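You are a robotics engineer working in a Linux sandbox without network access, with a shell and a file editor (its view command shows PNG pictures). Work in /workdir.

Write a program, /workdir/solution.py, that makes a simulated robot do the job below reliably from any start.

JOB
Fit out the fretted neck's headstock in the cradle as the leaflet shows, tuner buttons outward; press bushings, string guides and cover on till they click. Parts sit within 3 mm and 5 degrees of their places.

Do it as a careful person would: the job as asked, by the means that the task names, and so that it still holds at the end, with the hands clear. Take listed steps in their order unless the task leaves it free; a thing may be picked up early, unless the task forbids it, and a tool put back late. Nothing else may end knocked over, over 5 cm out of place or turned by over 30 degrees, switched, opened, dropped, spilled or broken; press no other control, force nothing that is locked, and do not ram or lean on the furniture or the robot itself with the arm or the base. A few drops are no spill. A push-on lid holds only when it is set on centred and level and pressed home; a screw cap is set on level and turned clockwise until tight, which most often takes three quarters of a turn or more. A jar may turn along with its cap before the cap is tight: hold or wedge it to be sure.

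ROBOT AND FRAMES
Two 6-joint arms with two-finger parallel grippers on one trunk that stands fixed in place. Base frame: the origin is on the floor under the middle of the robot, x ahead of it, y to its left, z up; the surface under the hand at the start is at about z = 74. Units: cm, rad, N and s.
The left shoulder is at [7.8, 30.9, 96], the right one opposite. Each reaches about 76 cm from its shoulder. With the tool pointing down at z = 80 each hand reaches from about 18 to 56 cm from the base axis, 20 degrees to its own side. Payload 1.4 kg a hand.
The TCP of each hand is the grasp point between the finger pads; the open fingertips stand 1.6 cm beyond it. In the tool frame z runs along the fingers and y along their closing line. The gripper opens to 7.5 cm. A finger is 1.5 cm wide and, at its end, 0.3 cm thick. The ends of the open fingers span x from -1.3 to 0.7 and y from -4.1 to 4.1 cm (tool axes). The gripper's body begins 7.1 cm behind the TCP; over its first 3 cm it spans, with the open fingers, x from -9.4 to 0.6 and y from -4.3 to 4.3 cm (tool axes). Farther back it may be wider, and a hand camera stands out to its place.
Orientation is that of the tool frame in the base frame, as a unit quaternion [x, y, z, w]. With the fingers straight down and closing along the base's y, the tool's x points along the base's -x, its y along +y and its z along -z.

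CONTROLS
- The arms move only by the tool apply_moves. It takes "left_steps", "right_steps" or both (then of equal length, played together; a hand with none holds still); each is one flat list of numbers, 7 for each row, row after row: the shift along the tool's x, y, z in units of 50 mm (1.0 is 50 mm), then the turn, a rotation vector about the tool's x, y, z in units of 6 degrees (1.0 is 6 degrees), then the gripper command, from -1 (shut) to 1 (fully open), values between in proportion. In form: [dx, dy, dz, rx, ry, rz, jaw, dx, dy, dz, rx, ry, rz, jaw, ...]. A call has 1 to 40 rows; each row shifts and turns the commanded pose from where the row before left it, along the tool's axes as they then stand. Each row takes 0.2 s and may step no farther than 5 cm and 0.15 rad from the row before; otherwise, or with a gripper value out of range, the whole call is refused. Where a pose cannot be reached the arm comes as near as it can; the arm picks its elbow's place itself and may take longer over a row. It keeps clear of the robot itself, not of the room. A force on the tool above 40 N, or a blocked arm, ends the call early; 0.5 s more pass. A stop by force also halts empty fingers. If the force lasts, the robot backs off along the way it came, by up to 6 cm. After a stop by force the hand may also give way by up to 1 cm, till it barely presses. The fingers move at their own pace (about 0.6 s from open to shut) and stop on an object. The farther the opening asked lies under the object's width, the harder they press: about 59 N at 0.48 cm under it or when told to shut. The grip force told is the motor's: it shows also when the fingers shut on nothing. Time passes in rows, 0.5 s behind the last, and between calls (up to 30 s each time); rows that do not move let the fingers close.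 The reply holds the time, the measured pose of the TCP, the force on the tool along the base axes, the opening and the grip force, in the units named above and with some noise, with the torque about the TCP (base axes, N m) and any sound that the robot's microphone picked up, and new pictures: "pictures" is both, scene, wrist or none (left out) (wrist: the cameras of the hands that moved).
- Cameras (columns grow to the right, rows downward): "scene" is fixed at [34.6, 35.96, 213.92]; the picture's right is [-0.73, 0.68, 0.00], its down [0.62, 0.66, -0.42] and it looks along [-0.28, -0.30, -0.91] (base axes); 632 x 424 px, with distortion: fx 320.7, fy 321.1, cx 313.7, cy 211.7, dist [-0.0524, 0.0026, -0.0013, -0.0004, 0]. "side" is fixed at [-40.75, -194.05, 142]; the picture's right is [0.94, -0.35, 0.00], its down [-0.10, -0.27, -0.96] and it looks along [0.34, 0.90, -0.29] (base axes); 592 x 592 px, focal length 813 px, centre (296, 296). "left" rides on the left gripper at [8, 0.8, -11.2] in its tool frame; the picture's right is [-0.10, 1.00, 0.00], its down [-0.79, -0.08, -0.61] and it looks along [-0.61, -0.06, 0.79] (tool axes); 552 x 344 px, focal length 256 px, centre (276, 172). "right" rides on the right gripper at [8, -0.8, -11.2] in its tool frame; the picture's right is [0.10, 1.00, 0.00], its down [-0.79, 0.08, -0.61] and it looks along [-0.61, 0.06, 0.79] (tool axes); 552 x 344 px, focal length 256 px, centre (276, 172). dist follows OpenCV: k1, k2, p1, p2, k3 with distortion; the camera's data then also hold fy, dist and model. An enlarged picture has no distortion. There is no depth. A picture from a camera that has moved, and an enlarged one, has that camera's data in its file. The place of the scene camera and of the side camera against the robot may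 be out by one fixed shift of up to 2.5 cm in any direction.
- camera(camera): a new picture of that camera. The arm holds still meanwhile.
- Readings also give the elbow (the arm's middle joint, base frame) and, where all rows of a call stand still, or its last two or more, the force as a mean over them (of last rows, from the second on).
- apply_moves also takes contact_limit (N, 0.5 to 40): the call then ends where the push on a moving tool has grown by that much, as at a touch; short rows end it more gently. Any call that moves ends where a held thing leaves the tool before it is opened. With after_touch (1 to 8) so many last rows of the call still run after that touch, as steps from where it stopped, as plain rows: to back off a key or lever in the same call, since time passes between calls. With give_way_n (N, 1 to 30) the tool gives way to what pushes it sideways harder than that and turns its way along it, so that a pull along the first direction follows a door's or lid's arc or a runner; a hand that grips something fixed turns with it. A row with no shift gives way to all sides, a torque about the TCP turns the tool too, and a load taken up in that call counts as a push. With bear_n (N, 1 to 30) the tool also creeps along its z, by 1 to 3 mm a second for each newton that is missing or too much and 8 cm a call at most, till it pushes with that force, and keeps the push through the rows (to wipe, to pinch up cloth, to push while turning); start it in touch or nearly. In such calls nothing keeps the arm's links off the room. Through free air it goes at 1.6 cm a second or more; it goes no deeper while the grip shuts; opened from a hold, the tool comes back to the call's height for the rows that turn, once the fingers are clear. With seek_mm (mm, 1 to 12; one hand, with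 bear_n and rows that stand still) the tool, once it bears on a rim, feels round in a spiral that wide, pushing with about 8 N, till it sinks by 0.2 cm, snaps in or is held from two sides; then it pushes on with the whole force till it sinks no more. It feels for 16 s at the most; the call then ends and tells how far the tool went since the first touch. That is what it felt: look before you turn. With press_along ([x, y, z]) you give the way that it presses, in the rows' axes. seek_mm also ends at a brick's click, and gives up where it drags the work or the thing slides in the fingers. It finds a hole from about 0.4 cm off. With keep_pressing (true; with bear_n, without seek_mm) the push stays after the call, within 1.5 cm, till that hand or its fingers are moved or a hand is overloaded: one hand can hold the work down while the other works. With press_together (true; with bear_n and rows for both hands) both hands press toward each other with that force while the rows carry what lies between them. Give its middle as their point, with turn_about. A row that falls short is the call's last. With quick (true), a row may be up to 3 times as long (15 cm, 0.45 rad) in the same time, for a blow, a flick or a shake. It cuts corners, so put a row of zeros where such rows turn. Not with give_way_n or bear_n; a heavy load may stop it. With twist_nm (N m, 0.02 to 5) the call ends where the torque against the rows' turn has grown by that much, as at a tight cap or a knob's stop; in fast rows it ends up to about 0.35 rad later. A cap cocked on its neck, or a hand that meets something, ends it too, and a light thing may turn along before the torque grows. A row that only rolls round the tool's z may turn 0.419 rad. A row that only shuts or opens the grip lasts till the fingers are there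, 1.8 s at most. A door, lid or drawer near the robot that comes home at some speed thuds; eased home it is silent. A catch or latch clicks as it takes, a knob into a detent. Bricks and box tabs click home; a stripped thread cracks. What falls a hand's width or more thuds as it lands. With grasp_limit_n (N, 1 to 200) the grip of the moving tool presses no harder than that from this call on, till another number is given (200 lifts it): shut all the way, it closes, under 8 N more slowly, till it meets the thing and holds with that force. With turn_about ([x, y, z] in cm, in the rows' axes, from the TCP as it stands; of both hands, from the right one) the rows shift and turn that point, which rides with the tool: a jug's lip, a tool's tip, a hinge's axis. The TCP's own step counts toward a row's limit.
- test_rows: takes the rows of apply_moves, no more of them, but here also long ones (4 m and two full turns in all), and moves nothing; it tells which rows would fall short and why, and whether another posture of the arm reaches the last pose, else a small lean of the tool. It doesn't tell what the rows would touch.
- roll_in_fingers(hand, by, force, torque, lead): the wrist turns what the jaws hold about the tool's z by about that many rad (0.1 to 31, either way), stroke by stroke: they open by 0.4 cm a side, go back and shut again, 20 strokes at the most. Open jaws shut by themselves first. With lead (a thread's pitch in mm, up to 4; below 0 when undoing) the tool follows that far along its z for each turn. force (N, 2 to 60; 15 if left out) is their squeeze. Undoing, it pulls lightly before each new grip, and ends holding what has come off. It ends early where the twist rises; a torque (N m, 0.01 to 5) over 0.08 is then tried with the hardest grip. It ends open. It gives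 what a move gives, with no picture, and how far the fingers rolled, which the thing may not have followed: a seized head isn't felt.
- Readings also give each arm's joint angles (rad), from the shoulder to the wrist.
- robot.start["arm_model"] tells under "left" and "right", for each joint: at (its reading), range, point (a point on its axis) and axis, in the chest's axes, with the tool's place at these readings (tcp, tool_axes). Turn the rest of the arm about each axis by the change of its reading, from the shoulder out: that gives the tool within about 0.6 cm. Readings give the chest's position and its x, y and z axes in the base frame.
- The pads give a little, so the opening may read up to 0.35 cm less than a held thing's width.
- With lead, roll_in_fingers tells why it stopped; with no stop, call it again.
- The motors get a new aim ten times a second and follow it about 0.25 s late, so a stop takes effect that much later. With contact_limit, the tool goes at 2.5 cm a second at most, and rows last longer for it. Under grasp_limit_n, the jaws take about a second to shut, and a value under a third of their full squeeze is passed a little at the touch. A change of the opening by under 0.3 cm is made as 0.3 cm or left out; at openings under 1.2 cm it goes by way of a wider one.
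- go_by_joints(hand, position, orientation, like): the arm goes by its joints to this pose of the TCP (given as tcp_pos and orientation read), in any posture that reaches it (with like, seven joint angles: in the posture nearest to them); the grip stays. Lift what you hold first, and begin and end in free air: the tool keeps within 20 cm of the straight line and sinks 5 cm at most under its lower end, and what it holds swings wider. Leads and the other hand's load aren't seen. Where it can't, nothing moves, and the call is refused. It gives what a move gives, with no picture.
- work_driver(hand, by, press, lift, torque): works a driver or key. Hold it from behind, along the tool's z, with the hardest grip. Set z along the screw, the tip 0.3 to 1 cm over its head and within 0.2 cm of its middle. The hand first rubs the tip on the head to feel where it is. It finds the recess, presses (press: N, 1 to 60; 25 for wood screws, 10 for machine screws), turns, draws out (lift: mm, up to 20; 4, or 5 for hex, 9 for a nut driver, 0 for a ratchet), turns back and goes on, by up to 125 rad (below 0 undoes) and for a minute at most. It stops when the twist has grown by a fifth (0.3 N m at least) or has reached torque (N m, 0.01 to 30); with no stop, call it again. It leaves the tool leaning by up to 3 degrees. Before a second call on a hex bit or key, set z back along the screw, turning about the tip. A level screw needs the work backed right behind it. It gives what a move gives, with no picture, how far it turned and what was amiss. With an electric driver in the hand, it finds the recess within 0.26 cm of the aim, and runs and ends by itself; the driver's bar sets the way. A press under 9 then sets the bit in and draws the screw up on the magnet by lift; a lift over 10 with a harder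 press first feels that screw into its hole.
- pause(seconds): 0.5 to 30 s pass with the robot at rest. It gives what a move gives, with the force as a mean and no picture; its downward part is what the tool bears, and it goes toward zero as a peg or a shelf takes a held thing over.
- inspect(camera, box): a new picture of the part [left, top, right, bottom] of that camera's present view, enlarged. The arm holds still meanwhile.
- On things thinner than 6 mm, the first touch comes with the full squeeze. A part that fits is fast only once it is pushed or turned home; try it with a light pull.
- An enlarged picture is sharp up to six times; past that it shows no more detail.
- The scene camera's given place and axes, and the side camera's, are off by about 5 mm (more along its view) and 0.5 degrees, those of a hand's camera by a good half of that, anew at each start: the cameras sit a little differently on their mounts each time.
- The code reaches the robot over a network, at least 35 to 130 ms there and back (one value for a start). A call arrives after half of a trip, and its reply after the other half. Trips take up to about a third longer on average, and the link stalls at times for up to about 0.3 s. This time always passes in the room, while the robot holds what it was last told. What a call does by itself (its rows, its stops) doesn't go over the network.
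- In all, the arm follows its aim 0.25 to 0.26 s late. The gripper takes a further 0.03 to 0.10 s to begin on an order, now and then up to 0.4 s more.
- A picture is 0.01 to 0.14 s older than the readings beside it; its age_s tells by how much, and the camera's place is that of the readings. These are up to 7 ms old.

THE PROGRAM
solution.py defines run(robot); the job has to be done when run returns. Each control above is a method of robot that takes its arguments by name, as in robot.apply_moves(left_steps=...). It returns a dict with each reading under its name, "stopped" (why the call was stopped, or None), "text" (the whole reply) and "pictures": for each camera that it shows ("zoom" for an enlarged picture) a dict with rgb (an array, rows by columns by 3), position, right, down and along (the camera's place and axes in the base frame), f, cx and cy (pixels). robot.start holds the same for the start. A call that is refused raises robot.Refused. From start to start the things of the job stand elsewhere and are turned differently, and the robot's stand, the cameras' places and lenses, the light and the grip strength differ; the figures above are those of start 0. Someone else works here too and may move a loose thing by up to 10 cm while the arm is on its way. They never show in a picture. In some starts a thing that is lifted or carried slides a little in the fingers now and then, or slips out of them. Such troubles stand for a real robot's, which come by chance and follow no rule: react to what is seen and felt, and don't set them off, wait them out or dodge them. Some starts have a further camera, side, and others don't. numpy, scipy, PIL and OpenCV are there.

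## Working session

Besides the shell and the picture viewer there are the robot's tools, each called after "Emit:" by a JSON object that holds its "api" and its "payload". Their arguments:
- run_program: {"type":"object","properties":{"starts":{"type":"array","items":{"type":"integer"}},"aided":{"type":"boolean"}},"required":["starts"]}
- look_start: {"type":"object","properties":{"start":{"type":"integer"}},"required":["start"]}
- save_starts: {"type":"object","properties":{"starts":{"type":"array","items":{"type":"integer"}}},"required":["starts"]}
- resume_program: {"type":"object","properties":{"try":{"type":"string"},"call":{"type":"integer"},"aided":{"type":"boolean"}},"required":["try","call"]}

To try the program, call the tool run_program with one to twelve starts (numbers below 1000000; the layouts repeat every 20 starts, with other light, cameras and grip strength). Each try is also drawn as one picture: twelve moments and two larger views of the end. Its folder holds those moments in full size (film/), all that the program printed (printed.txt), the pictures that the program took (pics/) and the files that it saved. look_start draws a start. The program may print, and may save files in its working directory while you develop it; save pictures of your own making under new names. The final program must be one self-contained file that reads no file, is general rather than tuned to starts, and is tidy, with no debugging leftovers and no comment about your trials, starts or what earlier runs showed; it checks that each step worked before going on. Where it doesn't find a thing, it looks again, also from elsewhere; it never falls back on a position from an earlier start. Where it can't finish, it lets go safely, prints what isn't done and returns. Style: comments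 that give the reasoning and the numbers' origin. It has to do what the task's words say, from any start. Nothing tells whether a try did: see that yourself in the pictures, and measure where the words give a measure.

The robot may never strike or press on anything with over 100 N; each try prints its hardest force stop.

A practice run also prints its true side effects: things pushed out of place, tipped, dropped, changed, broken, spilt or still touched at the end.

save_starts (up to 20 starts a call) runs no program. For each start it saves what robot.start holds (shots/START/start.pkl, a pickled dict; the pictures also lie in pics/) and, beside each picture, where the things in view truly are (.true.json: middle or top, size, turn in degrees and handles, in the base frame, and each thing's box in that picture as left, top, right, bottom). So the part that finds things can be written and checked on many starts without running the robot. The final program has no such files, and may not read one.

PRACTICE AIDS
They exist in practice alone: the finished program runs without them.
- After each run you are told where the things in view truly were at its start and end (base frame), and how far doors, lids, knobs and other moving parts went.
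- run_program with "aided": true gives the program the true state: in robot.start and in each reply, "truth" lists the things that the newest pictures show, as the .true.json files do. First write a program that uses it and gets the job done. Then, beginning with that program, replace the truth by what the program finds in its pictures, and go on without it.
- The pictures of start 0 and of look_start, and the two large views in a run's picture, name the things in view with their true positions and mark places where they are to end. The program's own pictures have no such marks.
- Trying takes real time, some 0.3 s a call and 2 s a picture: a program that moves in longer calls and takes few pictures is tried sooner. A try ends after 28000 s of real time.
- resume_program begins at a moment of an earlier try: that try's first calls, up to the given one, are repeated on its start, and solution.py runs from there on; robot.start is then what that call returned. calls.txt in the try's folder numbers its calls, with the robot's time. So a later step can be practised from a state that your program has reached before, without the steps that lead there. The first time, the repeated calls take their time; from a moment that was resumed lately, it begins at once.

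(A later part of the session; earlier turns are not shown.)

```bash
cd /workdir && cat src/0*.py src/1_maths.py src/2_shapes.py
```

```text
"""Fit out a guitar headstock: machine heads, neck, bushings, string guides, cover and nut.

The fits leave about half a millimetre, while the arms' readings are out by a centimetre.  So the
program keeps a model of the bench, fits it to the edges in the hand cameras' pictures, and learns
the arms' errors along with the places of the things in one Kalman filter.  One hand works; the
other watches from the side, which gives the depth that a single camera lacks.

Units are cm, rad and N.  Poses are 4 x 4 matrices; a twist is (shift, rotation vector).
"""
import collections
import functools
import re

import cv2
import numpy as np
from scipy.spatial import ConvexHull, cKDTree
from scipy.spatial.transform import Rotation

DEG = np.pi / 180
UP = np.array([0.0, 0.0, 1.0])
norm = np.linalg.norm


class Setback(Exception):
    """A step did not work; it can be tried again after a fresh look, at the given place if there is one."""

    def __init__(self, reason, place=None):
        super().__init__(reason)
        self.place = place


# ------------------------------------------------------------------------------------ poses

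def rot(vector):
    return cv2.Rodrigues(np.asarray(vector, float))[0]


def unrot(R):
    return cv2.Rodrigues(R)[0].ravel()


def pose(R, p):
    T = np.eye(4)
    T[:3, :3], T[:3, 3] = R, p
    return T


def at(x, y, z, yaw=0.0):
    return pose(rot([0, 0, yaw]), [x, y, z])


def twist(x):
    return pose(rot(x[3:]), x[:3])


def untwist(T):
    return np.concatenate([T[:3, 3], unrot(T[:3, :3])])


def inv(T):
    return pose(T[:3, :3].T, -T[:3, :3].T @ T[:3, 3])


def apply(T, points):
    return np.asarray(points, float) @ T[:3, :3].T + T[:3, 3]


def raised(T, height):
    return pose(T[:3, :3], T[:3, 3] + height * UP)


def adjoint(T):
    """Matrix that carries a twist from the frame T into T's parent frame."""
    x, y, z = T[:3, 3]
    A = np.zeros((6, 6))
    A[:3, :3] = A[3:, 3:] = T[:3, :3]
    A[:3, 3:] = np.array([[0, -z, y], [z, 0, -x], [-y, x, 0]]) @ T[:3, :3]
    return A


def unit(v):
    return v / max(norm(v), 1e-9)


def angle(a, b):
    return np.arccos(np.clip(unit(a) @ unit(b), -1, 1))


def bearing(v):
    return np.arctan2(v[1], v[0])


def swing(a, b):
    """Shortest rotation that takes direction a to direction b."""
    axis = np.cross(a, b)
    if norm(axis) < 1e-6:
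        axis = np.cross(a, [1, 0, 0] if abs(unit(a)[0]) < 0.9 else [0, 1, 0])
    return rot(unit(axis) * angle(a, b))


def tool_axes(yaw, pitch):
    """Fingers down, leaning by pitch toward the heading yaw; the camera trails behind them."""
    return rot([0, 0, yaw]) @ rot([0, -pitch, 0]) @ np.diag([-1.0, 1.0, -1.0])


# ----------------------------------------------------------------------------------- shapes

class Solid:
    """A convex body.  If it has a finish, its outline is looked for in pictures."""

    def __init__(self, corners, finish=None):
        self.corners, self.finish = np.asarray(corners, float), finish
        planes = ConvexHull(self.corners).equations
        planes = planes[np.unique(planes.round(3), axis=0, return_index=True)[1]]
        self.normals, self.offsets = planes[:, :3], planes[:, 3]
        self.middle = (self.corners.min(0) + self.corners.max(0)) / 2
        self.radius = norm(self.corners - self.middle, axis=1).max()

    def distance(self, points):
        """Never more than the true distance; negative inside."""
        return (points @ self.normals.T + self.offsets).max(1)

    def hides(self, points, eye, grow):
        """Which points have this body, grown by that much, between them and the eye."""
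        hidden = np.zeros(len(points), bool)
        rays, toward = points - eye, self.middle - eye
        miss = toward @ toward - (rays @ toward) ** 2 / (rays * rays).sum(1)
        near = np.flatnonzero(miss < (self.radius + abs(grow)) ** 2)
        if len(near):
            start = points[near] @ self.normals.T + self.offsets - grow
            slope = self.normals @ eye + self.offsets - grow - start
            cross = -start / np.where(slope == 0, 1e-12, slope)
            enter = np.where(slope < 0, cross, 0).max(1, initial=0)
            hidden[near] = enter < np.where(slope >= 0, cross, 1).min(1, initial=1)
        return hidden

    def skin(self):
        """Points along the edges, close enough that no finger slips between them."""
        step = np.clip(self.radius / 5, 0.25, 2.0)
        faces = self.corners[ConvexHull(self.corners).simplices]
        ends = np.concatenate([faces[:, [0, 1]], faces[:, [1, 2]], faces[:, [2, 0]]])
        points = np.vstack([np.linspace(a, b, 2 + int(norm(b - a) / step)) for a, b in ends])
        return points[np.unique((points / step).round(), axis=0, return_index=True)[1]]


class Shape:
    """Convex solids, and the creases on them that show as edges (n x 2 x 3)."""

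    def __init__(self, solids, creases=()):
        self.solids = list(solids)
        ends = np.concatenate([np.zeros((0, 2, 3)), *creases]).reshape(-1, 3)
        self.creases = np.arange(len(ends)).reshape(-1, 2)
        self.corners = np.vstack([ends] + [s.corners for s in self.solids])
        self.middle = (self.corners.min(0) + self.corners.max(0)) / 2
        self.radius = norm(self.corners - self.middle, axis=1).max()

    def skin(self):
        return np.vstack([s.skin() for s in self.solids])

    def distance(self, points, limit):
        """Least distance of the points from this shape, up to the limit."""
        for solid in self.solids:
            near = points[((points - solid.middle) ** 2).sum(1) < (solid.radius + max(limit, 0)) ** 2]
            if len(near):
                limit = min(limit, solid.distance(near).min())
        return limit


def gap(a, pose_a, b, pose_b, limit):
    """Room between two shapes, up to the limit."""
    T = inv(pose_b) @ pose_a
    if norm(apply(T, a.middle) - b.middle) > a.radius + b.radius + limit:
        return limit
    limit = b.distance(apply(T, a.skin), limit)
    return a.distance(apply(inv(T), b.skin), limit)


def ring(radius, z, x=0.0, y=0.0, sides=24):
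    a = np.arange(sides) * 2 * np.pi / sides
    return np.c_[x + radius * np.cos(a), y + radius * np.sin(a), np.full(sides, z)]


def lathe(*profile, sides=24):
    return np.vstack([ring(r, z, sides=sides) for r, z in profile])


def box(xs, ys, zs, rounding=0.0):
    corners = np.array([[x, y, z] for x in xs for y in ys for z in zs], float)
    if not rounding:
        return corners
    octant = np.array([[1, 0, 0], [0, 1, 0], [0, 0, 1], [1, 1, 0], [1, 0, 1], [0, 1, 1], [1, 1, 1]])
    octant = octant / norm(octant, axis=1)[:, None] - 1
    return np.vstack([c + rounding * octant * np.sign(c - corners.mean(0)) for c in corners])


def level(outline, z):
    return np.c_[np.asarray(outline, float), np.full(len(outline), z)]


def oblong(xs, ys, z):
    return level([(xs[0], ys[0]), (xs[1], ys[0]), (xs[1], ys[1]), (xs[0], ys[1])], z)


def line(points):
    points = np.asarray(points, float)
    return np.stack([points[:-1], points[1:]], 1)


def loop(points):
    return line(np.vstack([points, points[:1]]))


def span(middle, half):
    return middle - half, middle + half


# All sizes below are measured from close-up pictures of the parts.  The frames of the cradle and
# of the neck have their origin under the middle pair of posts, with x toward the headstock's tip.
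BENCH_Z = 74.0
PITCH, ROW = 3.8, 2.4
POSTS = [(i * PITCH, j * ROW) for j in (-1, 1) for i in (-1, 0, 1)]

BOARD_TOP, BOARD_HALF, BOARD_END, BOARD_LENGTH = 1.97, 6.62, 9.69, 69.05
PLATE_TOP, PLATE_BACK, PLATE_FRONT, PLATE_HALF, POCKET_HALF = 2.33, -6.78, 7.18, 6.18, 1.08
SADDLE_BACK, SADDLE_FRONT, SADDLE_GAP, SADDLE_HALF, SADDLE_TOP = -55.36, -49.3, 2.77, 4.61, 4.37
TUNER_HALF, TUNER_HEIGHT = 0.97, 1.07


def cradle_shape():
    board_x, board_y = (BOARD_END - BOARD_LENGTH, BOARD_END), span(0, BOARD_HALF)
    plate_x, plate_y, plate_z = (PLATE_BACK, PLATE_FRONT), span(0, PLATE_HALF), (BOARD_TOP, PLATE_TOP)
    saddle_x, floor = (SADDLE_BACK, SADDLE_FRONT), BOARD_TOP + TUNER_HEIGHT
    # The plate is a lattice of bars round the pockets, so that their floors count as seen.
    cuts_x = np.r_[PLATE_BACK, np.ravel([span(i * PITCH, POCKET_HALF) for i in (-1, 0, 1)]), PLATE_FRONT]
    cuts_y = np.r_[-PLATE_HALF, span(-ROW, POCKET_HALF), span(ROW, POCKET_HALF), PLATE_HALF]
    solids = [box(board_x, board_y, (0, BOARD_TOP)), box(saddle_x, span(0, SADDLE_GAP), (BOARD_TOP, floor))]
    solids += [box(xs, plate_y, plate_z) for xs in cuts_x.reshape(-1, 2)]
    solids += [box(plate_x, ys, plate_z) for ys in cuts_y.reshape(-1, 2)]
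    creases = [loop(oblong(span(x, POCKET_HALF), span(y, POCKET_HALF), z)) for x, y in POSTS for z in plate_z]
    creases += [loop(oblong(plate_x, plate_y, z)) for z in plate_z]
    creases += [loop(oblong(board_x, board_y, BOARD_TOP)), loop(oblong(saddle_x, span(0, SADDLE_GAP), floor))]
    for side in (-1, 1):
        inner, lip, outer = side * SADDLE_GAP, side * (SADDLE_GAP + 0.5), side * SADDLE_HALF
        solids.append(np.vstack([box(saddle_x, (inner, outer), (BOARD_TOP, SADDLE_TOP - 0.5)),
                                 oblong(saddle_x, (lip, outer), SADDLE_TOP)]))
        creases += [loop(oblong(saddle_x, (lip, outer), SADDLE_TOP)),
                    loop(oblong(saddle_x, (inner, outer), BOARD_TOP))]
    return Shape(map(Solid, solids), creases)


BLOCK_X, BLOCK_Y, BLOCK_TOP = 19.2, -1.4, 1.32        # its usual place by the cradle
BLOCK_HALF_X, BLOCK_HALF_Y = 5.2, 7.83
PEG_X, PEG_STEP_X, PEG_Y, PEG_STEP_Y, PEG_RADIUS, PEG_TOP = -0.21, 3.2, 5.48, 3.5, 0.26, 2.19
RAIL_X, RAIL_Y, RAIL_HALF, RAIL_GAP, RAIL_TOP = 1.8, -5.34, 1.61, 0.51, 1.54


def block_shape():
    xs, ys = span(0, BLOCK_HALF_X), span(0, BLOCK_HALF_Y)
    peg = lathe((PEG_RADIUS, BLOCK_TOP), (PEG_RADIUS, PEG_TOP - 0.1), (PEG_RADIUS / 2, PEG_TOP), sides=12)
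    solids = [Solid(box(xs, ys, (0, BLOCK_TOP)))]
    solids += [Solid(peg + [PEG_X + i * PEG_STEP_X, PEG_Y - j * PEG_STEP_Y, 0], 'wood')
               for i in (0, 1) for j in (0, 1, 2)]
    solids += [Solid(box(span(RAIL_X, RAIL_HALF), span(y, 0.12), (BLOCK_TOP, RAIL_TOP)), 'wood')
               for y in span(RAIL_Y, RAIL_GAP)]
    holes = [loop(ring(0.25, BLOCK_TOP, PEG_X - PEG_STEP_X, PEG_Y - j * PEG_STEP_Y, 12)) for j in (0, 1)]
    return Shape(solids, [loop(oblong(xs, ys, BLOCK_TOP))] + holes)


HEAD_TOP, HOLE_RADIUS = 1.36, 0.5
GUIDE_X, GUIDE_Y, GUIDE_HOLE = -1.9, 1.2, 0.23
RECESS_X, RECESS_HALF_X, RECESS_HALF_Y = -5.3, 1.16, 0.49
RAMP_FOOT, RAMP_KNEE, RAMP_TOP = -7.21, -8.49, 2.29
SLOT_X, SLOT_HALF, SLOT_FLOOR = -9.3, 0.34, 1.87
FRETBOARD_TOP, NECK_HALF, HEEL_X, HEEL_HALF = 2.41, 2.13, -56.25, 2.81
HEAD_OUTLINE = [(-7.51, 2.31), (-5.64, 4.00), (5.89, 3.68), (6.50, 0.99), (7.86, -1.20),
                (5.29, -3.67), (-5.68, -3.96), (-7.50, -2.30)]


def neck_shape():
    across, (back, front) = span(0, NECK_HALF), span(SLOT_X, SLOT_HALF)
    board = [(back, NECK_HALF), (HEEL_X, HEEL_HALF), (HEEL_X, -HEEL_HALF), (back, -NECK_HALF)]
    solids = [np.vstack([level(HEAD_OUTLINE, 0), level(HEAD_OUTLINE, HEAD_TOP)]),
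              np.vstack([box((front, RAMP_FOOT), across, (0, HEAD_TOP)), oblong((front, RAMP_KNEE), across, RAMP_TOP)]),
              box((back, front), across, (0, SLOT_FLOOR)),
              np.vstack([level(board, 0.8), level(board, FRETBOARD_TOP)]),
              box((HEEL_X, HEEL_X + 8), span(0, HEEL_HALF - 0.1), (0, 0.8))]
    creases = [loop(ring(HOLE_RADIUS, HEAD_TOP, x, y)) for x, y in POSTS]
    creases += [loop(ring(GUIDE_HOLE, HEAD_TOP, GUIDE_X, y, 16)) for y in span(0, GUIDE_Y)]
    creases += [loop(oblong(span(RECESS_X, RECESS_HALF_X), span(0, RECESS_HALF_Y), HEAD_TOP)),
                line(level(HEAD_OUTLINE, HEAD_TOP)), loop(level(board, FRETBOARD_TOP)),
                loop(oblong((front, RAMP_KNEE), across, RAMP_TOP))]
    creases += [line([(x, -NECK_HALF, z), (x, NECK_HALF, z)])
                for x, z in ((back, SLOT_FLOOR), (front, SLOT_FLOOR), (RAMP_FOOT, HEAD_TOP))]
    return Shape(map(Solid, solids), creases)


COLLAR_RADIUS, COLLAR_TOP, POST_RADIUS, POST_KNEE, POST_TIP, POST_TOP = 0.46, 1.53, 0.29, 3.51, 0.22, 3.77
SHAFT_RADIUS, SHAFT_Z, BUTTON_HALF, BUTTON_NEAR, BUTTON_FAR, BUTTON_THICK = 0.19, 0.79, 0.9, 2.2, 3.39, 0.28


def tuner_shape():
    """A machine head: origin under the post, button toward +y."""
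    shaft = lathe((SHAFT_RADIUS, TUNER_HALF - 0.05), (SHAFT_RADIUS, BUTTON_NEAR + 0.1), sides=12)
    return Shape([
        Solid(box(span(0, TUNER_HALF), span(0, TUNER_HALF), (0, TUNER_HEIGHT), 0.12), 'gold'),
        Solid(lathe((COLLAR_RADIUS, TUNER_HEIGHT - 0.05), (COLLAR_RADIUS, COLLAR_TOP - 0.1),
                    (POST_RADIUS, COLLAR_TOP), sides=16), 'gold'),
        Solid(lathe((POST_RADIUS, COLLAR_TOP - 0.05), (POST_RADIUS, POST_KNEE), (POST_TIP, POST_TOP)), 'steel'),
        Solid(shaft[:, [0, 2, 1]] + SHAFT_Z * UP, 'gold'),
        Solid(box(span(0, BUTTON_HALF), (BUTTON_NEAR, BUTTON_FAR), span(SHAFT_Z, BUTTON_THICK), 0.25), 'pale')])


SLEEVE_RADIUS, SLEEVE_TOP, FLANGE_RADIUS, FLANGE_KNEE = 0.41, 0.75, 0.72, 1.09
BUSHING_RIM, BUSHING_TOP, BORE_RADIUS = 0.63, 1.23, 0.32


def bushing_shape():
    return Shape([Solid(lathe((SLEEVE_RADIUS, 0), (SLEEVE_RADIUS, SLEEVE_TOP + 0.05)), 'gold'),
                  Solid(lathe((FLANGE_RADIUS, SLEEVE_TOP), (FLANGE_RADIUS, FLANGE_KNEE),
                              (BUSHING_RIM, BUSHING_TOP), sides=32), 'gold')],
                 [loop(ring(BORE_RADIUS, z)) for z in (0, BUSHING_TOP)] + [loop(ring(BUSHING_RIM, BUSHING_TOP))])


PIN_RADIUS, PIN_TOP, STEP_RADIUS, STEP_TOP = 0.19, 0.78, 0.38, 1.08
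KNOB_RADIUS, KNOB_KNEE, KNOB_RIM, KNOB_TOP = 0.59, 1.58, 0.42, 1.7


def guide_shape():
    return Shape([Solid(lathe((PIN_RADIUS / 2, 0), (PIN_RADIUS, 0.15), (PIN_RADIUS, PIN_TOP + 0.05), sides=16), 'steel'),
                  Solid(lathe((STEP_RADIUS, PIN_TOP), (STEP_RADIUS, STEP_TOP + 0.05)), 'steel'),
                  Solid(lathe((KNOB_RADIUS, STEP_TOP), (KNOB_RADIUS, KNOB_KNEE), (KNOB_RIM, KNOB_TOP), sides=32), 'steel')],
                 [loop(ring(KNOB_RIM, KNOB_TOP)), loop(ring(KNOB_RADIUS, KNOB_KNEE))])


TAB_HALF_X, TAB_HALF_Y, TAB_TOP, COVER_HALF_X, COVER_HALF_Y, COVER_TOP = 1.12, 0.39, 0.67, 1.7, 0.94, 1.2


def cover_shape():
    layers = []
    for inset, z in ((0, TAB_TOP), (0, COVER_TOP - 0.17), (0.05, COVER_TOP - 0.05), (0.17, COVER_TOP)):
        disc = ring(COVER_HALF_Y - inset, z, sides=32)
        layers += [disc[disc[:, 0] * side > -0.01] + [side * (COVER_HALF_X - COVER_HALF_Y), 0, 0] for side in (-1, 1)]
    return Shape([Solid(box(span(0, TAB_HALF_X), span(0, TAB_HALF_Y), (0, TAB_TOP + 0.05), 0.05), 'pale'),
                  Solid(np.vstack(layers), 'pale')])


NUT_HALF_X, NUT_HALF_Y, NUT_TOP, GROOVE_STEP = 0.3, 2.15, 1.11, 0.7


def nut_shape():
    xs, ys = span(0, NUT_HALF_X), span(0, NUT_HALF_Y)
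    grooves = [line([(x, i * GROOVE_STEP + side * 0.05, NUT_TOP) for x in xs]) for i in np.arange(6) - 2.5 for side in (-1, 1)]
    return Shape([Solid(box(xs, ys, (0, NUT_TOP)), 'pale')], [loop(oblong(xs, ys, NUT_TOP))] + grooves)


# A finger's cross-sections from the tip back: tool z, x of the back and front edges, and y of the
# inner and outer faces, counted from half the opening.
FINGER = [(1.6, -0.4, 0.62, -0.02, 0.286), (-1.16, -2.9, 0.65, 0.07, 0.763), (-3.5, -5.05, 0.66, 0.23, 1.73),
          (-7.1, -9.4, 0.66, 0.3, 3.2)]
TIP_Z, TIP_BACK, TIP_FRONT = FINGER[0][:3]


def finger_shape(side):
    """One finger; its creases are the edges that outline it in its own hand's camera."""
    cuts = np.array([oblong((back, front), (side * inner, side * outer), z) for z, back, front, inner, outer in FINGER])
    creases = [line(cuts[0, :3]), line(cuts[:3, 0]), line(cuts[:3, 2])]
    return Shape([Solid(cuts[i:i + 2].reshape(-1, 3)) for i in range(len(cuts) - 1)], creases)


FINGERS = {side: finger_shape(side) for side in (-1, 1)}
# The gripper's body, its motor and the camera on its stalk, each 0.6 cm larger than it is.
HAND_BODY = Shape(map(Solid, [box((-10, 1.2), span(0, 5.6), (-10.7, -6.6)), box((-8.2, -0.6), span(0, 3.8), (-18, -10)),
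                              box((-1, 10.6), span(0, 2.6), (-14.5, -9.6))]))
GRIPPER = Shape(HAND_BODY.solids[:1])
# What stands round the cradle, in its frame, each 1 cm larger than it is: the window sill that
# overhangs the heel end, the leaflet on its stand, and the wall.
ROOM = Shape(map(Solid, [box((-75, -17.8), (-30, -6.2), (18.5, 25.5)),
                         np.vstack([oblong((-14.5, 30), (-30, -10), 0), oblong((-14.5, 30), (-30, -20), 30)]),
                         box((-75, 50), (-40, -24.5), (0, 60))]))
BENCH_X, BENCH_Y = (-62.0, 33.0), (-10.8, 25.8)       # the part of the top that is open from above
# The robot's own platform and mast, in the base frame.
TRUNK = Shape(map(Solid, [box((-14, 13), span(0, 44), (80, 89.5)), box((-8, 3), span(0, 5), (89, 150))]))
cat: 'src/0*.py': No such file or directory
```

```bash
cd /workdir && cat src/3_vision.py
```

```text
# ----------------------------------------------------------------------------------- vision

FINISHES = ['gold', 'pale', 'steel']


def peak(score, cell):
    """The shift in pixels at which a map of votes is highest."""
    return cell * (np.array(np.unravel_index(score.argmax(), score.shape)[::-1]) - len(score) // 2)


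class View:
    """One picture, prepared for finding edges.  Poses here are in the camera's frame."""

    def __init__(self, picture):
        self.rgb = np.asarray(picture['rgb'], np.float32)
        self.f, self.centre = picture['f'], np.array([picture['cx'], picture['cy']]) - 0.5
        self.size = np.array(self.rgb.shape[1::-1])
        # Edges in brightness and in two colour differences, relative to the local brightness, so
        # that exposure and colour cast hardly matter.
        red, green, blue = cv2.split(cv2.GaussianBlur(self.rgb, (0, 0), 0.8))
        light = (red + green + blue) / 3
        scale = 1 / (cv2.GaussianBlur(light, (0, 0), 6) + 25)
        self.tensor = 0
        for layer in (light, 2 * (red - green), 1.5 * (green - blue)):
            gx, gy = (cv2.Sobel(layer, -1, i, 1 - i, scale=1 / 8) * scale for i in (1, 0))
            self.tensor = self.tensor + cv2.merge([gx * gx, gx * gy, gy * gy])
        # Grain sets the strength below which an edge counts for little.
        grain = np.sqrt(np.median((self.tensor[::4, ::4, 0] + self.tensor[::4, ::4, 2])))
        self.soft = max(0.025, 2.5 * grain)
        self.coarse = {}

    def project(self, points):
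        return points[..., :2] / np.maximum(points[..., 2:], 0.1) * self.f + self.centre

    def inside(self, pixels, border=4):
        return ((pixels >= border) & (pixels < self.size - border)).all(-1)

    def fill(self, mask, corners, value):
        """Paints the outline of a convex body."""
        corners = corners[corners[:, 2] > 1]
        if len(corners) > 2:
            hull = cv2.convexHull(np.clip(self.project(corners), -5000, 5000).astype(np.float32))
            cv2.fillConvexPoly(mask, hull.round().astype(np.int32), value)

    def edges(self, shape, T, screens=(), step=4.0):
        """Visible points on a shape's edges (in its own frame), and their normals in the picture.

        Each screen is a shape, its pose and a margin."""
        corners = apply(T, shape.corners)
        flat = self.project(corners)
        pairs, first = [shape.creases], shape.creases.size
        for solid in shape.solids:
            last = first + len(solid.corners)
            if solid.finish and corners[first:last, 2].min() > 2:
                hull = first + cv2.convexHull(flat[first:last].astype(np.float32), returnPoints=False)[:, 0]
                pairs.append(np.c_[hull, np.roll(hull, -1)])
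            first = last
        pairs = np.concatenate(pairs)
        pairs = pairs[corners[pairs, 2].max(1) > 2.5]
        ends, depth = shape.corners[pairs], corners[pairs, 2]
        for i in (0, 1):                              # cut off what runs on behind the camera
            part = np.clip((2 - depth[:, i]) / np.maximum(depth[:, 1 - i] - depth[:, i], 1e-9), 0, 1)
            ends[:, i] += part[:, None] * (ends[:, 1 - i] - ends[:, i])
            depth[:, i] = np.maximum(depth[:, i], 2)
        run = np.diff(self.project(apply(T, ends)), axis=1)[:, 0]
        length = np.maximum(norm(run, axis=1), 1e-6)
        total = np.r_[0, np.cumsum(length)]
        along = np.arange(step / 2, total[-1], step)
        k = np.searchsorted(total, along) - 1
        part = (along - total[k]) / length[k]
        part = part * depth[k, 0] / (part * depth[k, 0] + (1 - part) * depth[k, 1])
        points = ends[k, 0] + part[:, None] * (ends[k, 1] - ends[k, 0])
        seen = np.flatnonzero(self.inside(self.project(apply(T, points))))
        for other, pose_other, margin in [(shape, T, -0.015), *screens]:
            back = inv(pose_other)
            local = apply(back @ T, points[seen])
            for solid in other.solids:
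                clear = ~solid.hides(local, back[:3, 3], margin)
                seen, local = seen[clear], local[clear]
        points, k = points[seen], k[seen]
        pixels, normals = self.project(apply(T, points)), np.c_[run[k, 1], -run[k, 0]] / length[k, None]
        # Edges that run together in the picture count once.
        i, j = cKDTree(pixels).query_pairs(np.hypot(1.5, 0.55 * step), output_type='ndarray').T
        same = (abs((normals[i] * normals[j]).sum(1)) > 0.85) & (abs(((pixels[i] - pixels[j]) * normals[i]).sum(1)) < 1.5)
        return np.delete(points, j[same], 0), np.delete(normals, j[same], 0)

    def search(self, pixels, normals, reach):
        """How far along its normal each point has a like edge, and how clear that edge is (0 to 1)."""
        t = np.arange(-np.ceil(2 * reach + 2), np.ceil(2 * reach + 2) + 0.1, 0.5)
        probes = (pixels[:, None] + t[:, None] * normals[:, None]).astype(np.float32)
        g = cv2.remap(self.tensor, probes[..., 0], probes[..., 1], cv2.INTER_LINEAR)
        nx, ny = normals[:, :1], normals[:, 1:]
        e = np.sqrt(np.maximum((g[..., 0] - g[..., 2]) * (nx * nx - ny * ny) + 4 * g[..., 1] * nx * ny, 0))
        worth = np.zeros_like(e)
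        worth[:, 1:-1] = (e[:, 1:-1] >= e[:, :-2]) & (e[:, 1:-1] > e[:, 2:])
        worth *= e / (e + self.soft) * np.exp(-0.5 * (t / reach) ** 2)
        i, k = np.arange(len(e)), np.clip(worth.argmax(1), 2, len(t) - 3)
        a, b, c = e[i, k - 2], e[i, k], e[i, k + 2]
        vertex = np.clip(0.5 * (a - c) / np.minimum(a - 2 * b + c, -1e-6), -0.5, 0.5)
        return t[k] + vertex, (worth[i, k] > 0) * b * b / (b * b + self.soft ** 2)

    def edge_maps(self, cell):
        """Coarse maps of the edges in each of eight directions, less their local mean."""
        if cell not in self.coarse:
            maps = []
            for a in np.arange(8) * np.pi / 4:
                e = np.maximum(self.tensor @ np.float32([np.cos(a), 2 * np.sin(a), -np.cos(a)]), 0)
                e = cv2.dilate(e / (e + (1.5 * self.soft) ** 2), np.ones((cell | 1, cell | 1), np.uint8))
                e = self.shrink(e, cell)
                maps.append(e - 0.7 * cv2.blur(e, (15, 15)))
            self.coarse[cell] = np.array(maps)
        return self.coarse[cell]

    def votes(self, maps, layers, pixels, cells, cell):
        """For each shift of up to so many cells, the sum of the maps at the points.

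        Each point reads one layer, which is given by its number or, for edge maps, by a normal."""
        if layers.ndim == 2:
            layers = np.round(bearing(layers.T) * 8 / np.pi).astype(int) % 8
        spots = ((pixels + 0.5) // cell).astype(int)
        low = spots.min(0) - cells
        window = self.crop(maps, low, spots.max(0) + cells + 1)
        shifts = np.lib.stride_tricks.sliding_window_view(window, (2 * cells + 1,) * 2, (1, 2))
        x, y = (spots - cells - low).T
        return shifts[layers, y, x].sum(0)

    def surface(self, shape, T, step):
        """A grid of pixels on a shape, and the finish that shows at each."""
        corners = self.project(apply(T, shape.corners))
        low = corners.min(0)
        labels = np.zeros(((corners.max(0) - low) / step + 2).astype(int)[::-1], np.uint8)
        for solid in sorted(shape.solids, key=lambda solid: -norm(apply(T, solid.middle))):
            hull = cv2.convexHull(((self.project(apply(T, solid.corners)) - low) / step).astype(np.float32))
            inner = hull.mean(0) + (hull - hull.mean(0)) * 0.85
            cv2.fillConvexPoly(labels, (16 * inner).astype(np.int32), 1 + FINISHES.index(solid.finish), shift=4)
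        y, x = np.nonzero(labels)
        return low + step * np.c_[x, y], labels[y, x] - 1

    def shrink(self, image, cell):
        w, h = self.size // cell
        return cv2.resize(image[:h * cell, :w * cell], (int(w), int(h)), interpolation=cv2.INTER_AREA)

    @staticmethod
    def crop(maps, low, high):
        """The part of the maps between two corners (x, y), filled up with zeros."""
        out = np.zeros((len(maps), high[1] - low[1], high[0] - low[0]), np.float32)
        (x0, y0), (x1, y1) = np.maximum(low, 0), np.minimum(high, maps.shape[:0:-1])
        if x1 > x0 and y1 > y0:
            out[:, y0 - low[1]:y1 - low[1], x0 - low[0]:x1 - low[0]] = maps[:, y0:y1, x0:x1]
        return out

    def motion(self, T, points):
        """Pixels of the points, and how they move under a twist of the shape (n x 2 x 6)."""
        X = apply(T, points)
        slope = np.zeros((len(X), 2, 3))
        slope[:, 0, 0] = slope[:, 1, 1] = self.f / X[:, 2]
        slope[:, :, 2] = -self.f * X[:, :2] / X[:, 2:] ** 2
        slope = slope @ T[:3, :3]
        return self.project(X), np.concatenate([slope, np.cross(points[:, None], slope)], 2)


class Fit:
    """A shape brought onto a picture's edges, from an expected pose with a covariance of its twist."""

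    def __init__(self, view, shape, expected, covariance, screens=()):
        self.view, self.shape, self.screens = view, shape, screens
        self.expected, self.covariance = expected, covariance
        self.T, self.support, self.count = expected, 0.0, 0
        points, normals = view.edges(shape, expected, screens)
        if len(points) < 12:
            return
        self.slack = self.model_error(points)
        self.covariance = covariance + self.slack
        J = view.motion(expected, points)[1]
        spread = np.sqrt(np.einsum('nij,jk,nik->n', J, self.covariance, J).mean())
        reaches = [2.5, 2, 1.5, 1.2, 1.2]
        if spread > 2.5:
            cell = int(np.clip(spread / 7, 2, 6))
            self.T = self.sweep(points, normals, J, spread, cell)
            reaches = [2 * cell, 1.5 * cell, 1.5 * cell, cell + 1, 3] + reaches
        self.settle(reaches)

    def model_error(self, points):
        """Covariance for what no number of edge points averages out: shading, blur, size errors.

        A third of a pixel plus 0.1 mm sideways; turn and distance follow from that over the extent."""
        middle = points.mean(0)
        extent = max(np.sqrt(((points - middle) ** 2).sum(1).mean()), 0.3)
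        eye = inv(self.expected)[:3, 3]
        distance = norm(middle - eye)
        blur = 0.01 + 0.3 * distance / self.view.f
        A = adjoint(pose(swing(UP, middle - eye), middle))
        sigma = np.array([0.7, 0.7, distance / extent, 1.5 / extent, 1.5 / extent, 1 / extent]) * blur
        return (A * sigma ** 2) @ A.T

    def sweep(self, points, normals, J, spread, cell):
        """Best shift of the whole outline, tried for the likeliest changes of its form."""
        values, vectors = np.linalg.eigh(self.covariance)
        root = vectors * np.sqrt(np.maximum(values, 0))
        mean = J.mean(0) @ root
        _, sizes, modes = np.linalg.svd(((J @ root) - mean).reshape(-1, 6) / np.sqrt(len(J)), full_matrices=False)
        grids = [np.linspace(-2.2, 2.2, 2 * n + 1) if n else [0.0]
                 for n in np.minimum((1.2 * sizes[:3] / cell).astype(int), [4, 2, 1])]
        cells = int(min(3 * spread, 100) / cell) + 1
        shifts = np.stack(np.meshgrid(*[np.arange(-cells, cells + 1) * cell] * 2), -1)
        stiffness = np.linalg.inv(mean @ mean.T + cell ** 2 * np.eye(2))
        odds = np.einsum('...i,ij,...j', shifts, stiffness, shifts)
        best = (-np.inf, None)
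        for amounts in np.stack(np.meshgrid(*grids), -1).reshape(-1, 3):
            moved = (J @ root - mean) @ (amounts @ modes[:3])
            pixels = self.view.project(apply(self.expected, points)) + moved
            score = self.view.votes(self.view.edge_maps(cell), normals, pixels, cells, cell) / len(points)
            score -= 0.004 * (odds + amounts @ amounts)
            if score.max() > best[0]:
                best = (score.max(), moved + shifts.reshape(-1, 2)[score.argmax()])
        goal, T = self.view.project(apply(self.expected, points)) + best[1], self.expected
        for _ in range(3):
            pixels, J = self.view.motion(T, points)
            J = J.reshape(-1, 6)
            T = self.step(T, J.T @ J * 0.1, J.T @ (goal - pixels).ravel() * 0.1)
        return T

    def step(self, T, information, pull):
        x = untwist(inv(self.expected) @ T)
        gain = np.linalg.solve(np.eye(6) + self.covariance @ information, self.covariance)
        return self.expected @ twist(gain @ (pull + information @ x))

    def settle(self, reaches):
        for i, reach in enumerate(reaches):
            if i in (0, len(reaches) - 4):
                points, normals = self.view.edges(self.shape, self.T, self.screens)
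                if len(points) < 12:
                    return
            pixels, J = self.view.motion(self.T, points)
            offset, clear = self.view.search(pixels, normals, reach)
            J = np.einsum('ni,nij->nj', normals, J)
            weight = clear / (1 + (offset / (0.7 * reach)) ** 2) ** 2
            self.information, self.pull = J.T @ (J * weight[:, None]), J.T @ (weight * offset)
            if i < len(reaches) - 1:
                self.T = self.step(self.T, self.information, self.pull)
        self.pixels, self.match = np.clip(pixels, 0, self.view.size - 1), clear * np.exp(-0.5 * (offset / 1.1) ** 2)
        self.count, self.support = len(points), self.match.mean()
        x = untwist(inv(self.expected) @ self.T)
        self.surprise = np.sqrt(x @ np.linalg.solve(self.covariance, x))
```

```bash
cd /workdir && cat src/4_arm.py
```

```text
# ------------------------------------------------------------------------------------- arms

class Kinematics:
    """One arm's geometry, restated at a posture with the fingers straight down."""

    MOVING = [0, 1, 3, 4, 5, 6]                       # the third reading belongs to no joint
    NEUTRAL = np.array([0, 0, 90, 90, 90, 0]) * DEG

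    def __init__(self, model, chest):
        take = lambda key: np.array(model[key], float)[self.MOVING]
        self.zero, self.limits, self.points = take('at'), take('range'), take('point') + chest
        self.axes = take('axis') / norm(take('axis'), axis=1)[:, None]
        self.tool = pose(rot(unrot(np.array(model['tool_axes'], float).T.copy())), np.add(model['tcp'], chest))
        self.tool, self.axes, self.points = self.chain(self.NEUTRAL)
        self.zero = self.NEUTRAL
        # The last two axes meet in the wrist point; links in the arm's plane are complex numbers.
        wrist = np.r_[self.points[5, :2], self.points[4, 2]]
        self.wrist = apply(inv(self.tool), wrist)
        plane = [complex(p[0] - self.points[0, 0], p[2]) for p in (*self.points[1:4], wrist)]
        self.shoulder, self.links = plane[0], np.diff(plane)
        self.signs = np.sign([self.axes[0, 2], self.axes[4, 0], self.axes[5, 2]])

    def chain(self, q):
        """The tool's pose, and each joint's axis and a point on it."""
        R, p, axes, points = np.eye(3), np.zeros(3), [], []
        for axis, point, turned in zip(self.axes, self.points, q - self.zero):
            axes.append(R @ axis)
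            points.append(R @ point + p)
            R = R @ rot(axis * turned)
            p = points[-1] - R @ point
        return pose(R, p) @ self.tool, np.array(axes), np.array(points)

    def forward(self, q):
        return self.chain(q)[0]

    def jacobian(self, q, point):
        """Shift of a point carried by the tool, and the tool's turn, for each joint."""
        _, axes, points = self.chain(q)
        return np.vstack([np.cross(axes, point - points).T, axes.T])

    def solve(self, poses):
        """Joints for many poses at once (elbow up), and how nearly each stretches the arm straight."""
        wrist = poses[:, :3, :3] @ self.wrist + poses[:, :3, 3]
        dx, dy = (wrist[:, :2] - self.points[0, :2]).T
        heading = np.arctan2(dy, dx)
        E = Rotation.from_rotvec(-heading[:, None] * UP).as_matrix() @ poses[:, :3, :3] @ self.tool[:3, :3].T
        lean = np.arctan2(E[:, 0, 2], E[:, 2, 2])
        upper, fore, hand = self.links
        reach = np.hypot(dx, dy) + 1j * wrist[:, 2] - hand * np.exp(-1j * lean) - self.shoulder
        bend = (abs(upper) ** 2 + abs(reach) ** 2 - abs(fore) ** 2) / (2 * abs(upper) * abs(reach))
        elbow = abs(upper) * np.exp(1j * (np.angle(reach) + np.arccos(np.clip(bend, -1, 1))))
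        first, second = np.angle(upper / elbow), np.angle(fore / (reach - elbow))
        turned = np.c_[self.signs[0] * heading, first, second - first, lean - second,
                       self.signs[1] * np.arcsin(np.clip(-E[:, 1, 2], -1, 1)),
                       self.signs[2] * np.arctan2(E[:, 1, 0], E[:, 1, 1])]
        return self.NEUTRAL + turned, abs(reach) / (abs(upper) + abs(fore))

    def refine(self, T, q):
        for _ in range(3):
            now = self.forward(q)
            J = self.jacobian(q, now[:3, 3])
            miss = np.r_[T[:3, 3] - now[:3, 3], unrot(T[:3, :3] @ now[:3, :3].T)]
            q = q + np.linalg.solve(J.T @ J + 1e-6 * np.eye(6), J.T @ miss)
        return q


class Arm:
    """Moves one soft arm, and knows where its hand truly is as well as the filter does."""

    OPEN = 7.5
    STIFFNESS = np.array([75, 75, 75, 20, 10, 10]) * 100.0        # N cm per rad, from pressing on a board
    FRICTION = np.array([8, 26, 14, 16, 16, 14]) / 1000           # how far each joint trails its command
    # The readings' errors, six numbers each: a joint's zero; its play, taken up against the friction;
    # its give under weight; its play, taken up by weight; a rest that changes as the joint turns;
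    # then the twists of the camera on its mount and of the arm's foot.
    ZERO, DRAG, SAG, PLAY, REST, MOUNT, FOOT = (slice(i, i + 6) for i in range(0, 42, 6))
    USUAL = np.r_[np.zeros(6), np.array([-0.15, -0.1, -0.05, -0.05, -0.1, -0.05]) * DEG, np.zeros(30)]
    DOUBT = np.r_[np.array([0.8, 1.2, 1.2, 2.5, 2.5, 2.5,
                            0.1, 0.07, 0.07, 0.1, 0.1, 0.1,
                            0, 0.1, 0.15, 0.3, 0.5, 0.5,
                            0, 0, 0, 0.15, 0.2, 0.2,
                            0.08, 0.08, 0.1, 0.15, 0.2, 0.2]) * DEG,
                  [0.2, 0.2, 0.45], [0.35 * DEG] * 3, [0.12] * 3, [0.15 * DEG] * 3]

    def __init__(self, robot, side, belief):
        self.robot, self.side, self.belief = robot, side, belief
        start = robot.start
        self.kin = Kinematics(start['arm_model'][side], np.round(start['chest position']))
        self.foot = self.kin.points[0]
        self.errors, self.slot = self.USUAL.copy(), belief.add(self, np.diag(self.DOUBT ** 2))
        self.command = self.read_pose(start)
        self.aim = self.q = self.kin.refine(self.command, np.array(start[side + '_joint angles'])[self.kin.MOVING])
        self.mount = inv(self.command) @ self.camera_pose(start['pictures'][side])
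        self.ahead, self.behind = self.FRICTION.copy(), -self.FRICTION
        self.pulse = np.full(6, 1.3)
        self.opening, self.held, self.heard = self.OPEN, None, ''
        self.read(start)

    def read_pose(self, reply):
        return pose(Rotation.from_quat(reply[self.side + '_orientation']).as_matrix(), reply[self.side + '_tcp_pos'])

    @staticmethod
    def camera_pose(picture):
        return pose(rot(unrot(np.c_[picture['right'], picture['down'], picture['along']])), picture['position'])

    def read(self, reply):
        self.width = reply[self.side + '_width']
        self.force = np.array(reply[self.side + '_contact_force'], float)
        # Joint angles are told to 1 mrad only; the TCP's place is finer, so they are bent to fit it.
        q = np.array(reply[self.side + '_joint angles'])[self.kin.MOVING]
        place = self.kin.forward(q)[:3, 3]
        J = self.kin.jacobian(q, place)[:3]
        self.arrive(q + J.T @ np.linalg.solve(J @ J.T + 100 * np.eye(3), reply[self.side + '_tcp_pos'] - place), 0.02)

    def arrive(self, q, jolt=0.0):
        """The unexplained rest of each joint's error is forgotten over about 0.2 rad of travel, or by a jolt."""
        keep = np.ones(len(self.errors))
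        keep[self.REST] = np.exp(-abs(q - self.q) / 0.2 - jolt)
        self.errors *= keep
        self.belief.fade(self.slot, keep, self.DOUBT)
        self.q = q
        self.correct(0)

    def correct(self, change):
        self.errors += change
        self.terms = self.error_terms(self.q, self.aim - self.q)
        self.true_q = self.q + (self.terms * self.errors[:30].reshape(5, 6)).sum(0)
        self.stand = at(*self.foot) @ twist(self.errors[self.FOOT]) @ at(*-self.foot)
        self.tool = self.stand @ self.kin.forward(self.true_q)
        self.lens = self.mount @ twist(self.errors[self.MOUNT])
        self.camera = self.tool @ self.lens

    def error_terms(self, q, lag):
        """What each kind of joint error is multiplied by.  Weights are rough: only their trend counts."""
        T, axes, points = self.kin.chain(q)
        masses = [(1, 15.0, points[1:3].mean(0)), (2, 10.0, points[2:4].mean(0)), (3, 4.5, points[3:5].mean(0)),
                  (4, 4.0, points[5]), (5, 7.0, apply(T, [-4, 0, -11]))]
        torque = np.zeros(6)
        for last, weight, centre in masses:
            torque[:last + 1] += np.einsum('ij,ij->i', axes, np.cross(centre - points, -weight * UP))[:last + 1] / 100
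        return np.array([np.ones(6), np.tanh(2 * (lag - self.centre) / self.FRICTION),
                         torque - [0, 8, 4, 0, 0, 0], np.tanh(torque / 0.05), np.ones(6)])

    @property
    def pose(self):
        return self.tool

    @property
    def centre(self):
        return (self.ahead + self.behind) / 2

    def sensitivity(self, camera=False):
        """Twist of the tool (or the camera) in the base frame for each number in the filter."""
        J = np.zeros((6, len(self.belief.P)))
        own = J[:, self.slot]
        own[:, :30] = np.tile(self.kin.jacobian(self.true_q, np.zeros(3)), 5) * self.terms.ravel()
        own[:, self.FOOT] = adjoint(at(*self.foot))
        if camera:
            own[:, self.MOUNT] = adjoint(self.camera)
        return J

    def strain(self, poses, margin=0.1):
        """A cost for each tool pose that grows toward the arm's limits; infinite within the margin (rad)."""
        q, stretch = self.kin.solve(inv(self.stand) @ np.reshape(poses, (-1, 4, 4)))
        q = q - self.errors[self.ZERO]
        room = np.minimum(q - self.kin.limits[:, 0], self.kin.limits[:, 1] - q).min(1)
        cost = 3 * np.clip(0.35 - room, 0, 1) + 15 * np.clip(stretch - 0.9, 0, 1)
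        cost += 0.5 * (q[:, 4] - np.pi / 2) ** 2 + 0.1 * q[:, 5] ** 2
        return np.where((room > margin) & (stretch < 0.99 - 0.15 * margin), cost, np.inf).reshape(np.shape(poses)[:-2])

    def joints_for(self, T):
        """The readings at which the hand is truly at this pose."""
        T = inv(self.stand) @ T
        q = self.kin.refine(T, self.kin.solve(T[None])[0][0])
        return q - (self.error_terms(q, self.centre) * self.errors[:30].reshape(5, 6)).sum(0)

    def rows(self, aims):
        """Rows that lead the commanded pose through these joint angles, within a row's limits."""
        rows, steps, command, last = [], [], self.command, self.aim
        for aim in aims:
            whole = untwist(inv(command) @ self.kin.forward(aim))
            count = 1 + int(max(norm(whole[:3]) / 4.2, norm(whole[3:]) / 0.125))
            for between in np.linspace(last, aim, count + 1)[1:]:
                T = self.kin.forward(between)
                x = untwist(inv(command) @ T)
                rows.append([*(x[:3] / 5), *(x[3:] / (6 * DEG)), 2 * self.opening / self.OPEN - 1])
                steps.append((between, T))
                command = T
            last = aim
        return np.array(rows), steps

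    def allows(self, aims):
        """Whether the robot finds these rows in reach and clear of itself."""
        rows = self.rows(aims)[0]
        if len(rows) > 40:
            return True
        return 'fall short' not in self.robot.test_rows(**{self.side + '_steps': rows.ravel().tolist()})['text']

    def send(self, aims, **options):
        rows, steps = self.rows(aims)
        for i in range(0, len(rows), 40):
            reply = self.robot.apply_moves(**{self.side + '_steps': rows[i:i + 40].ravel().tolist()}, pictures='none', **options)
            why = reply['stopped']
            row = re.search(r'row (\d+)', why or '')
            self.aim, self.command = steps[i + int(row[1]) - 1] if row else steps[i:i + 40][-1]
            if why and 'measured one' in why:
                self.command = self.read_pose(reply)
                self.aim = self.kin.refine(self.command, np.array(reply[self.side + '_joint angles'])[self.kin.MOVING])
            self.heard += str(reply.get('sound') or '')
            self.read(reply)
            if why:
                raise Setback(f'the {self.side} arm {why}')

    def effort(self, q, force, point):
        """How far the command must lead each joint to push with this force at a point in the tool's frame."""
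        return self.kin.jacobian(q, apply(self.kin.forward(q), point))[:3].T @ force / self.STIFFNESS

    def bias(self, q):
        """The lead that bears a held thing's weight."""
        if self.held is None or not self.held.kind.weight:
            return np.zeros(6)
        return self.effort(q, self.held.kind.weight * UP, apply(self.held.T, self.held.kind.balance))

    def follow(self, path, pace=1.0, free=True):
        """Takes the joints along a path, easing in and out, each led by its friction.

        It ends with the command amid the friction band, so that nothing creeps on.  A move through free
        air also shows how large the friction is at present."""
        path = np.vstack([self.q, path])
        poses = [self.kin.forward(q) for q in path]
        moves = [untwist(inv(a) @ b) for a, b in zip(poses, poses[1:])]
        length = np.r_[0, np.cumsum([max(norm(x[:3]) / 4, norm(x[3:]) / 0.11, 1e-6) for x in moves])]
        count = int(1.6 * length[-1] / pace) + 4
        along = length[-1] * (1 - np.cos(np.pi * np.arange(1, count + 1) / count)) / 2
        stops = np.array([np.interp(along, length, joint) for joint in path.T]).T
        way, run, anchor, aims = np.zeros(6), np.zeros(6), self.q, []
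        for i, q in enumerate(stops):
            coming = stops[min(i + 2, count - 1)] - anchor
            new = np.where(abs(coming) > 0.002, np.sign(coming), way)
            run = np.where(new == way, run, 0) + abs(q - anchor) * (abs(coming) > 0.002)
            way, anchor = new, np.where(abs(coming) > 0.002, q, anchor)
            aims.append(q + self.bias(q) + np.select([way > 0, way < 0], [self.ahead, self.behind], self.centre))
        load = self.bias(path[-1])
        self.send(aims + [aims[-1], aims[-1], path[-1] + load + self.centre])
        if free:
            lag = aims[-1] - load - self.q
            centre, band = self.centre, (self.ahead - self.behind) / 2
            surplus = np.clip(lag - centre - way * band, -0.02, 0.02) * (run > 0.012)
            band = np.clip(band + 0.25 * way * surplus, 0.6 * self.FRICTION, 1.7 * self.FRICTION)
            self.ahead, self.behind = centre + 0.25 * surplus + band, centre + 0.25 * surplus - band

    def straight(self, start, end):
        """Poses on a straight line, turning as the joints would, which keeps within their ranges."""
        x = untwist(inv(start) @ end)
        count = 2 + int(max(norm(x[:3]) / 2.5, norm(x[3:]) / 0.15))
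        a, b = self.kin.solve(inv(self.stand) @ np.array([start, end]))[0]
        poses = [pose((self.stand @ self.kin.forward(q))[:3, :3], p)
                 for q, p in zip(np.linspace(a, b, count), np.linspace(start[:3, 3], end[:3, 3], count))]
        return poses[1:-1] + [end]

    def move(self, T, pace=1.0, within=0.3, free=True):
        """Goes straight to a true pose, and makes up what the friction left over."""
        self.follow([self.joints_for(P) for P in self.straight(self.tool, T)], pace, free)
        for _ in range(3 if free else 0):
            miss = untwist(inv(T) @ self.tool)
            if norm(miss[:3]) + 5 * norm(miss[3:]) < within:
                break
            self.follow([self.joints_for(T)])

    def motion(self, points):
        """How points in the tool's frame move for each joint's turn (n x 3 x 6)."""
        return np.array([self.kin.jacobian(self.true_q, point)[:3] for point in apply(self.tool, points)])

    def correction(self, T, points):
        """Turns of the shoulder and the wrist that best bring these points to where they are with the tool at T."""
        J = self.motion(points).reshape(-1, 6) * [0, 1, 0, 1, 1, 1]
        miss = (apply(T, points) - apply(self.tool, points)).ravel()
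        return np.linalg.solve(J.T @ J + 0.1 * np.eye(6), J.T @ miss)

    def toward(self, T):
        return self.joints_for(T) - self.joints_for(self.tool)

    def creep(self, change, points, within):
        """Turns joints by less than one stick-slip jump (about 6 mrad), till the points are within that many cm.

        A command that passes the friction for a single row moves a joint by a milliradian or two."""
        goal = self.q + change
        within = np.maximum(within / np.maximum(norm(self.motion(points), axis=1).max(0), 1), 0.0006)
        active = abs(change) > within
        for _ in range(12):
            left = goal - self.q
            active &= abs(left) > within
            if not active.any():
                break
            rest, before = self.q + self.bias(self.q) + self.centre, self.q
            height = self.pulse * (self.ahead - self.behind) / 2 + 1.5 * np.minimum(abs(left), 0.015)
            self.send([rest + active * np.sign(left) * height, rest])
            share = (self.q - before) / np.where(active, left, 1)
            self.pulse += active * np.select([share < 0.3, share < 0.6, share > 1.3], [0.2, 0.05, -0.2], 0)
            self.pulse = np.clip(self.pulse, 0.6, 3.5)

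    def push(self, change, force, point, wiggle=0.0):
        """Turns the joints by this much, bearing down with up to that force if something resists.

        If it still resists, the wrist can circle by a few mrad (wiggle) to find the way in."""
        goal = self.q + change
        moving = np.sign(change) * (abs(change) > 0.001)
        edge = self.bias(goal) + np.select([moving > 0, moving < 0], [self.ahead, self.behind], self.centre)
        lead = self.effort(goal, -force * UP, point)
        arrived = lambda: (goal - self.q) @ change < 0.2 * change @ change
        self.send(np.linspace(self.q, goal, 5)[[1, 2, 3, 4, 4]] + edge)
        for share in (0.3, 0.6, 1.0):
            if not arrived():
                self.send([goal + edge + share * lead] * 2)
        if wiggle and not arrived():
            middle = np.where([0, 0, 0, 1, 1, 0], self.q + self.bias(goal) + self.centre + lead, self.aim)
            band, phases = (self.ahead - self.behind) / 2, np.arange(1, 29) * 2 * np.pi / 7
            self.send([middle + (band + wiggle * np.sin(a / 8)) * [0, 0, 0, np.cos(a), np.sin(a), 0] for a in phases] + [middle])
        self.relax()

    def bear(self, force, point):
        """Presses straight down with a point of the tool that rests on something."""
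        lead = self.effort(self.q, -force * UP, point)
        end = self.q + self.centre + lead + np.clip(lead, -self.FRICTION, self.FRICTION)
        self.send(np.linspace(self.aim, end, 4)[[1, 2, 3, 3]])
        self.arrive(self.q, jolt=0.3)

    def relax(self):
        """Brings the command back amid the friction band, where no joint is driven."""
        end = self.q + self.bias(self.q) + self.centre
        self.send(np.linspace(self.aim, end, 3 + int(abs(end - self.aim).max() / 0.06))[1:])

    def grip(self, opening, **options):
        self.opening = float(np.clip(opening, 0, self.OPEN))
        self.send([self.aim] * 3, **options)

    def fingers(self, T=None, width=None):
        T, width = self.tool if T is None else T, self.width if width is None else width
        return [(FINGERS[side], T @ at(0, side * width / 2, 0)) for side in (-1, 1)]

    def balls(self, T):
        """Centres and radii of balls that cover the arm and the hand when the tool is at T."""
        _, axes, points = self.kin.chain(self.kin.solve((inv(self.stand) @ T)[None])[0][0])
        arm = [points[2], *np.linspace(points[2], points[3], 5)[1:], points[4] + 1.5 * self.kin.signs[1] * axes[4], points[5]]
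        hand = apply(T, [(-0.5, 0, -0.5), (-2, 0, -5), (-6.5, 0, -8), (-2, 0, -9), (2, 0, -12), (8, 0, -12)])
        return np.vstack([arm, hand]), np.array([5, 4, 4, 4, 4.2, 4.2, 4, 2.5 + self.width / 3, 5, 5.5, 5.5, 2.5, 3])
```

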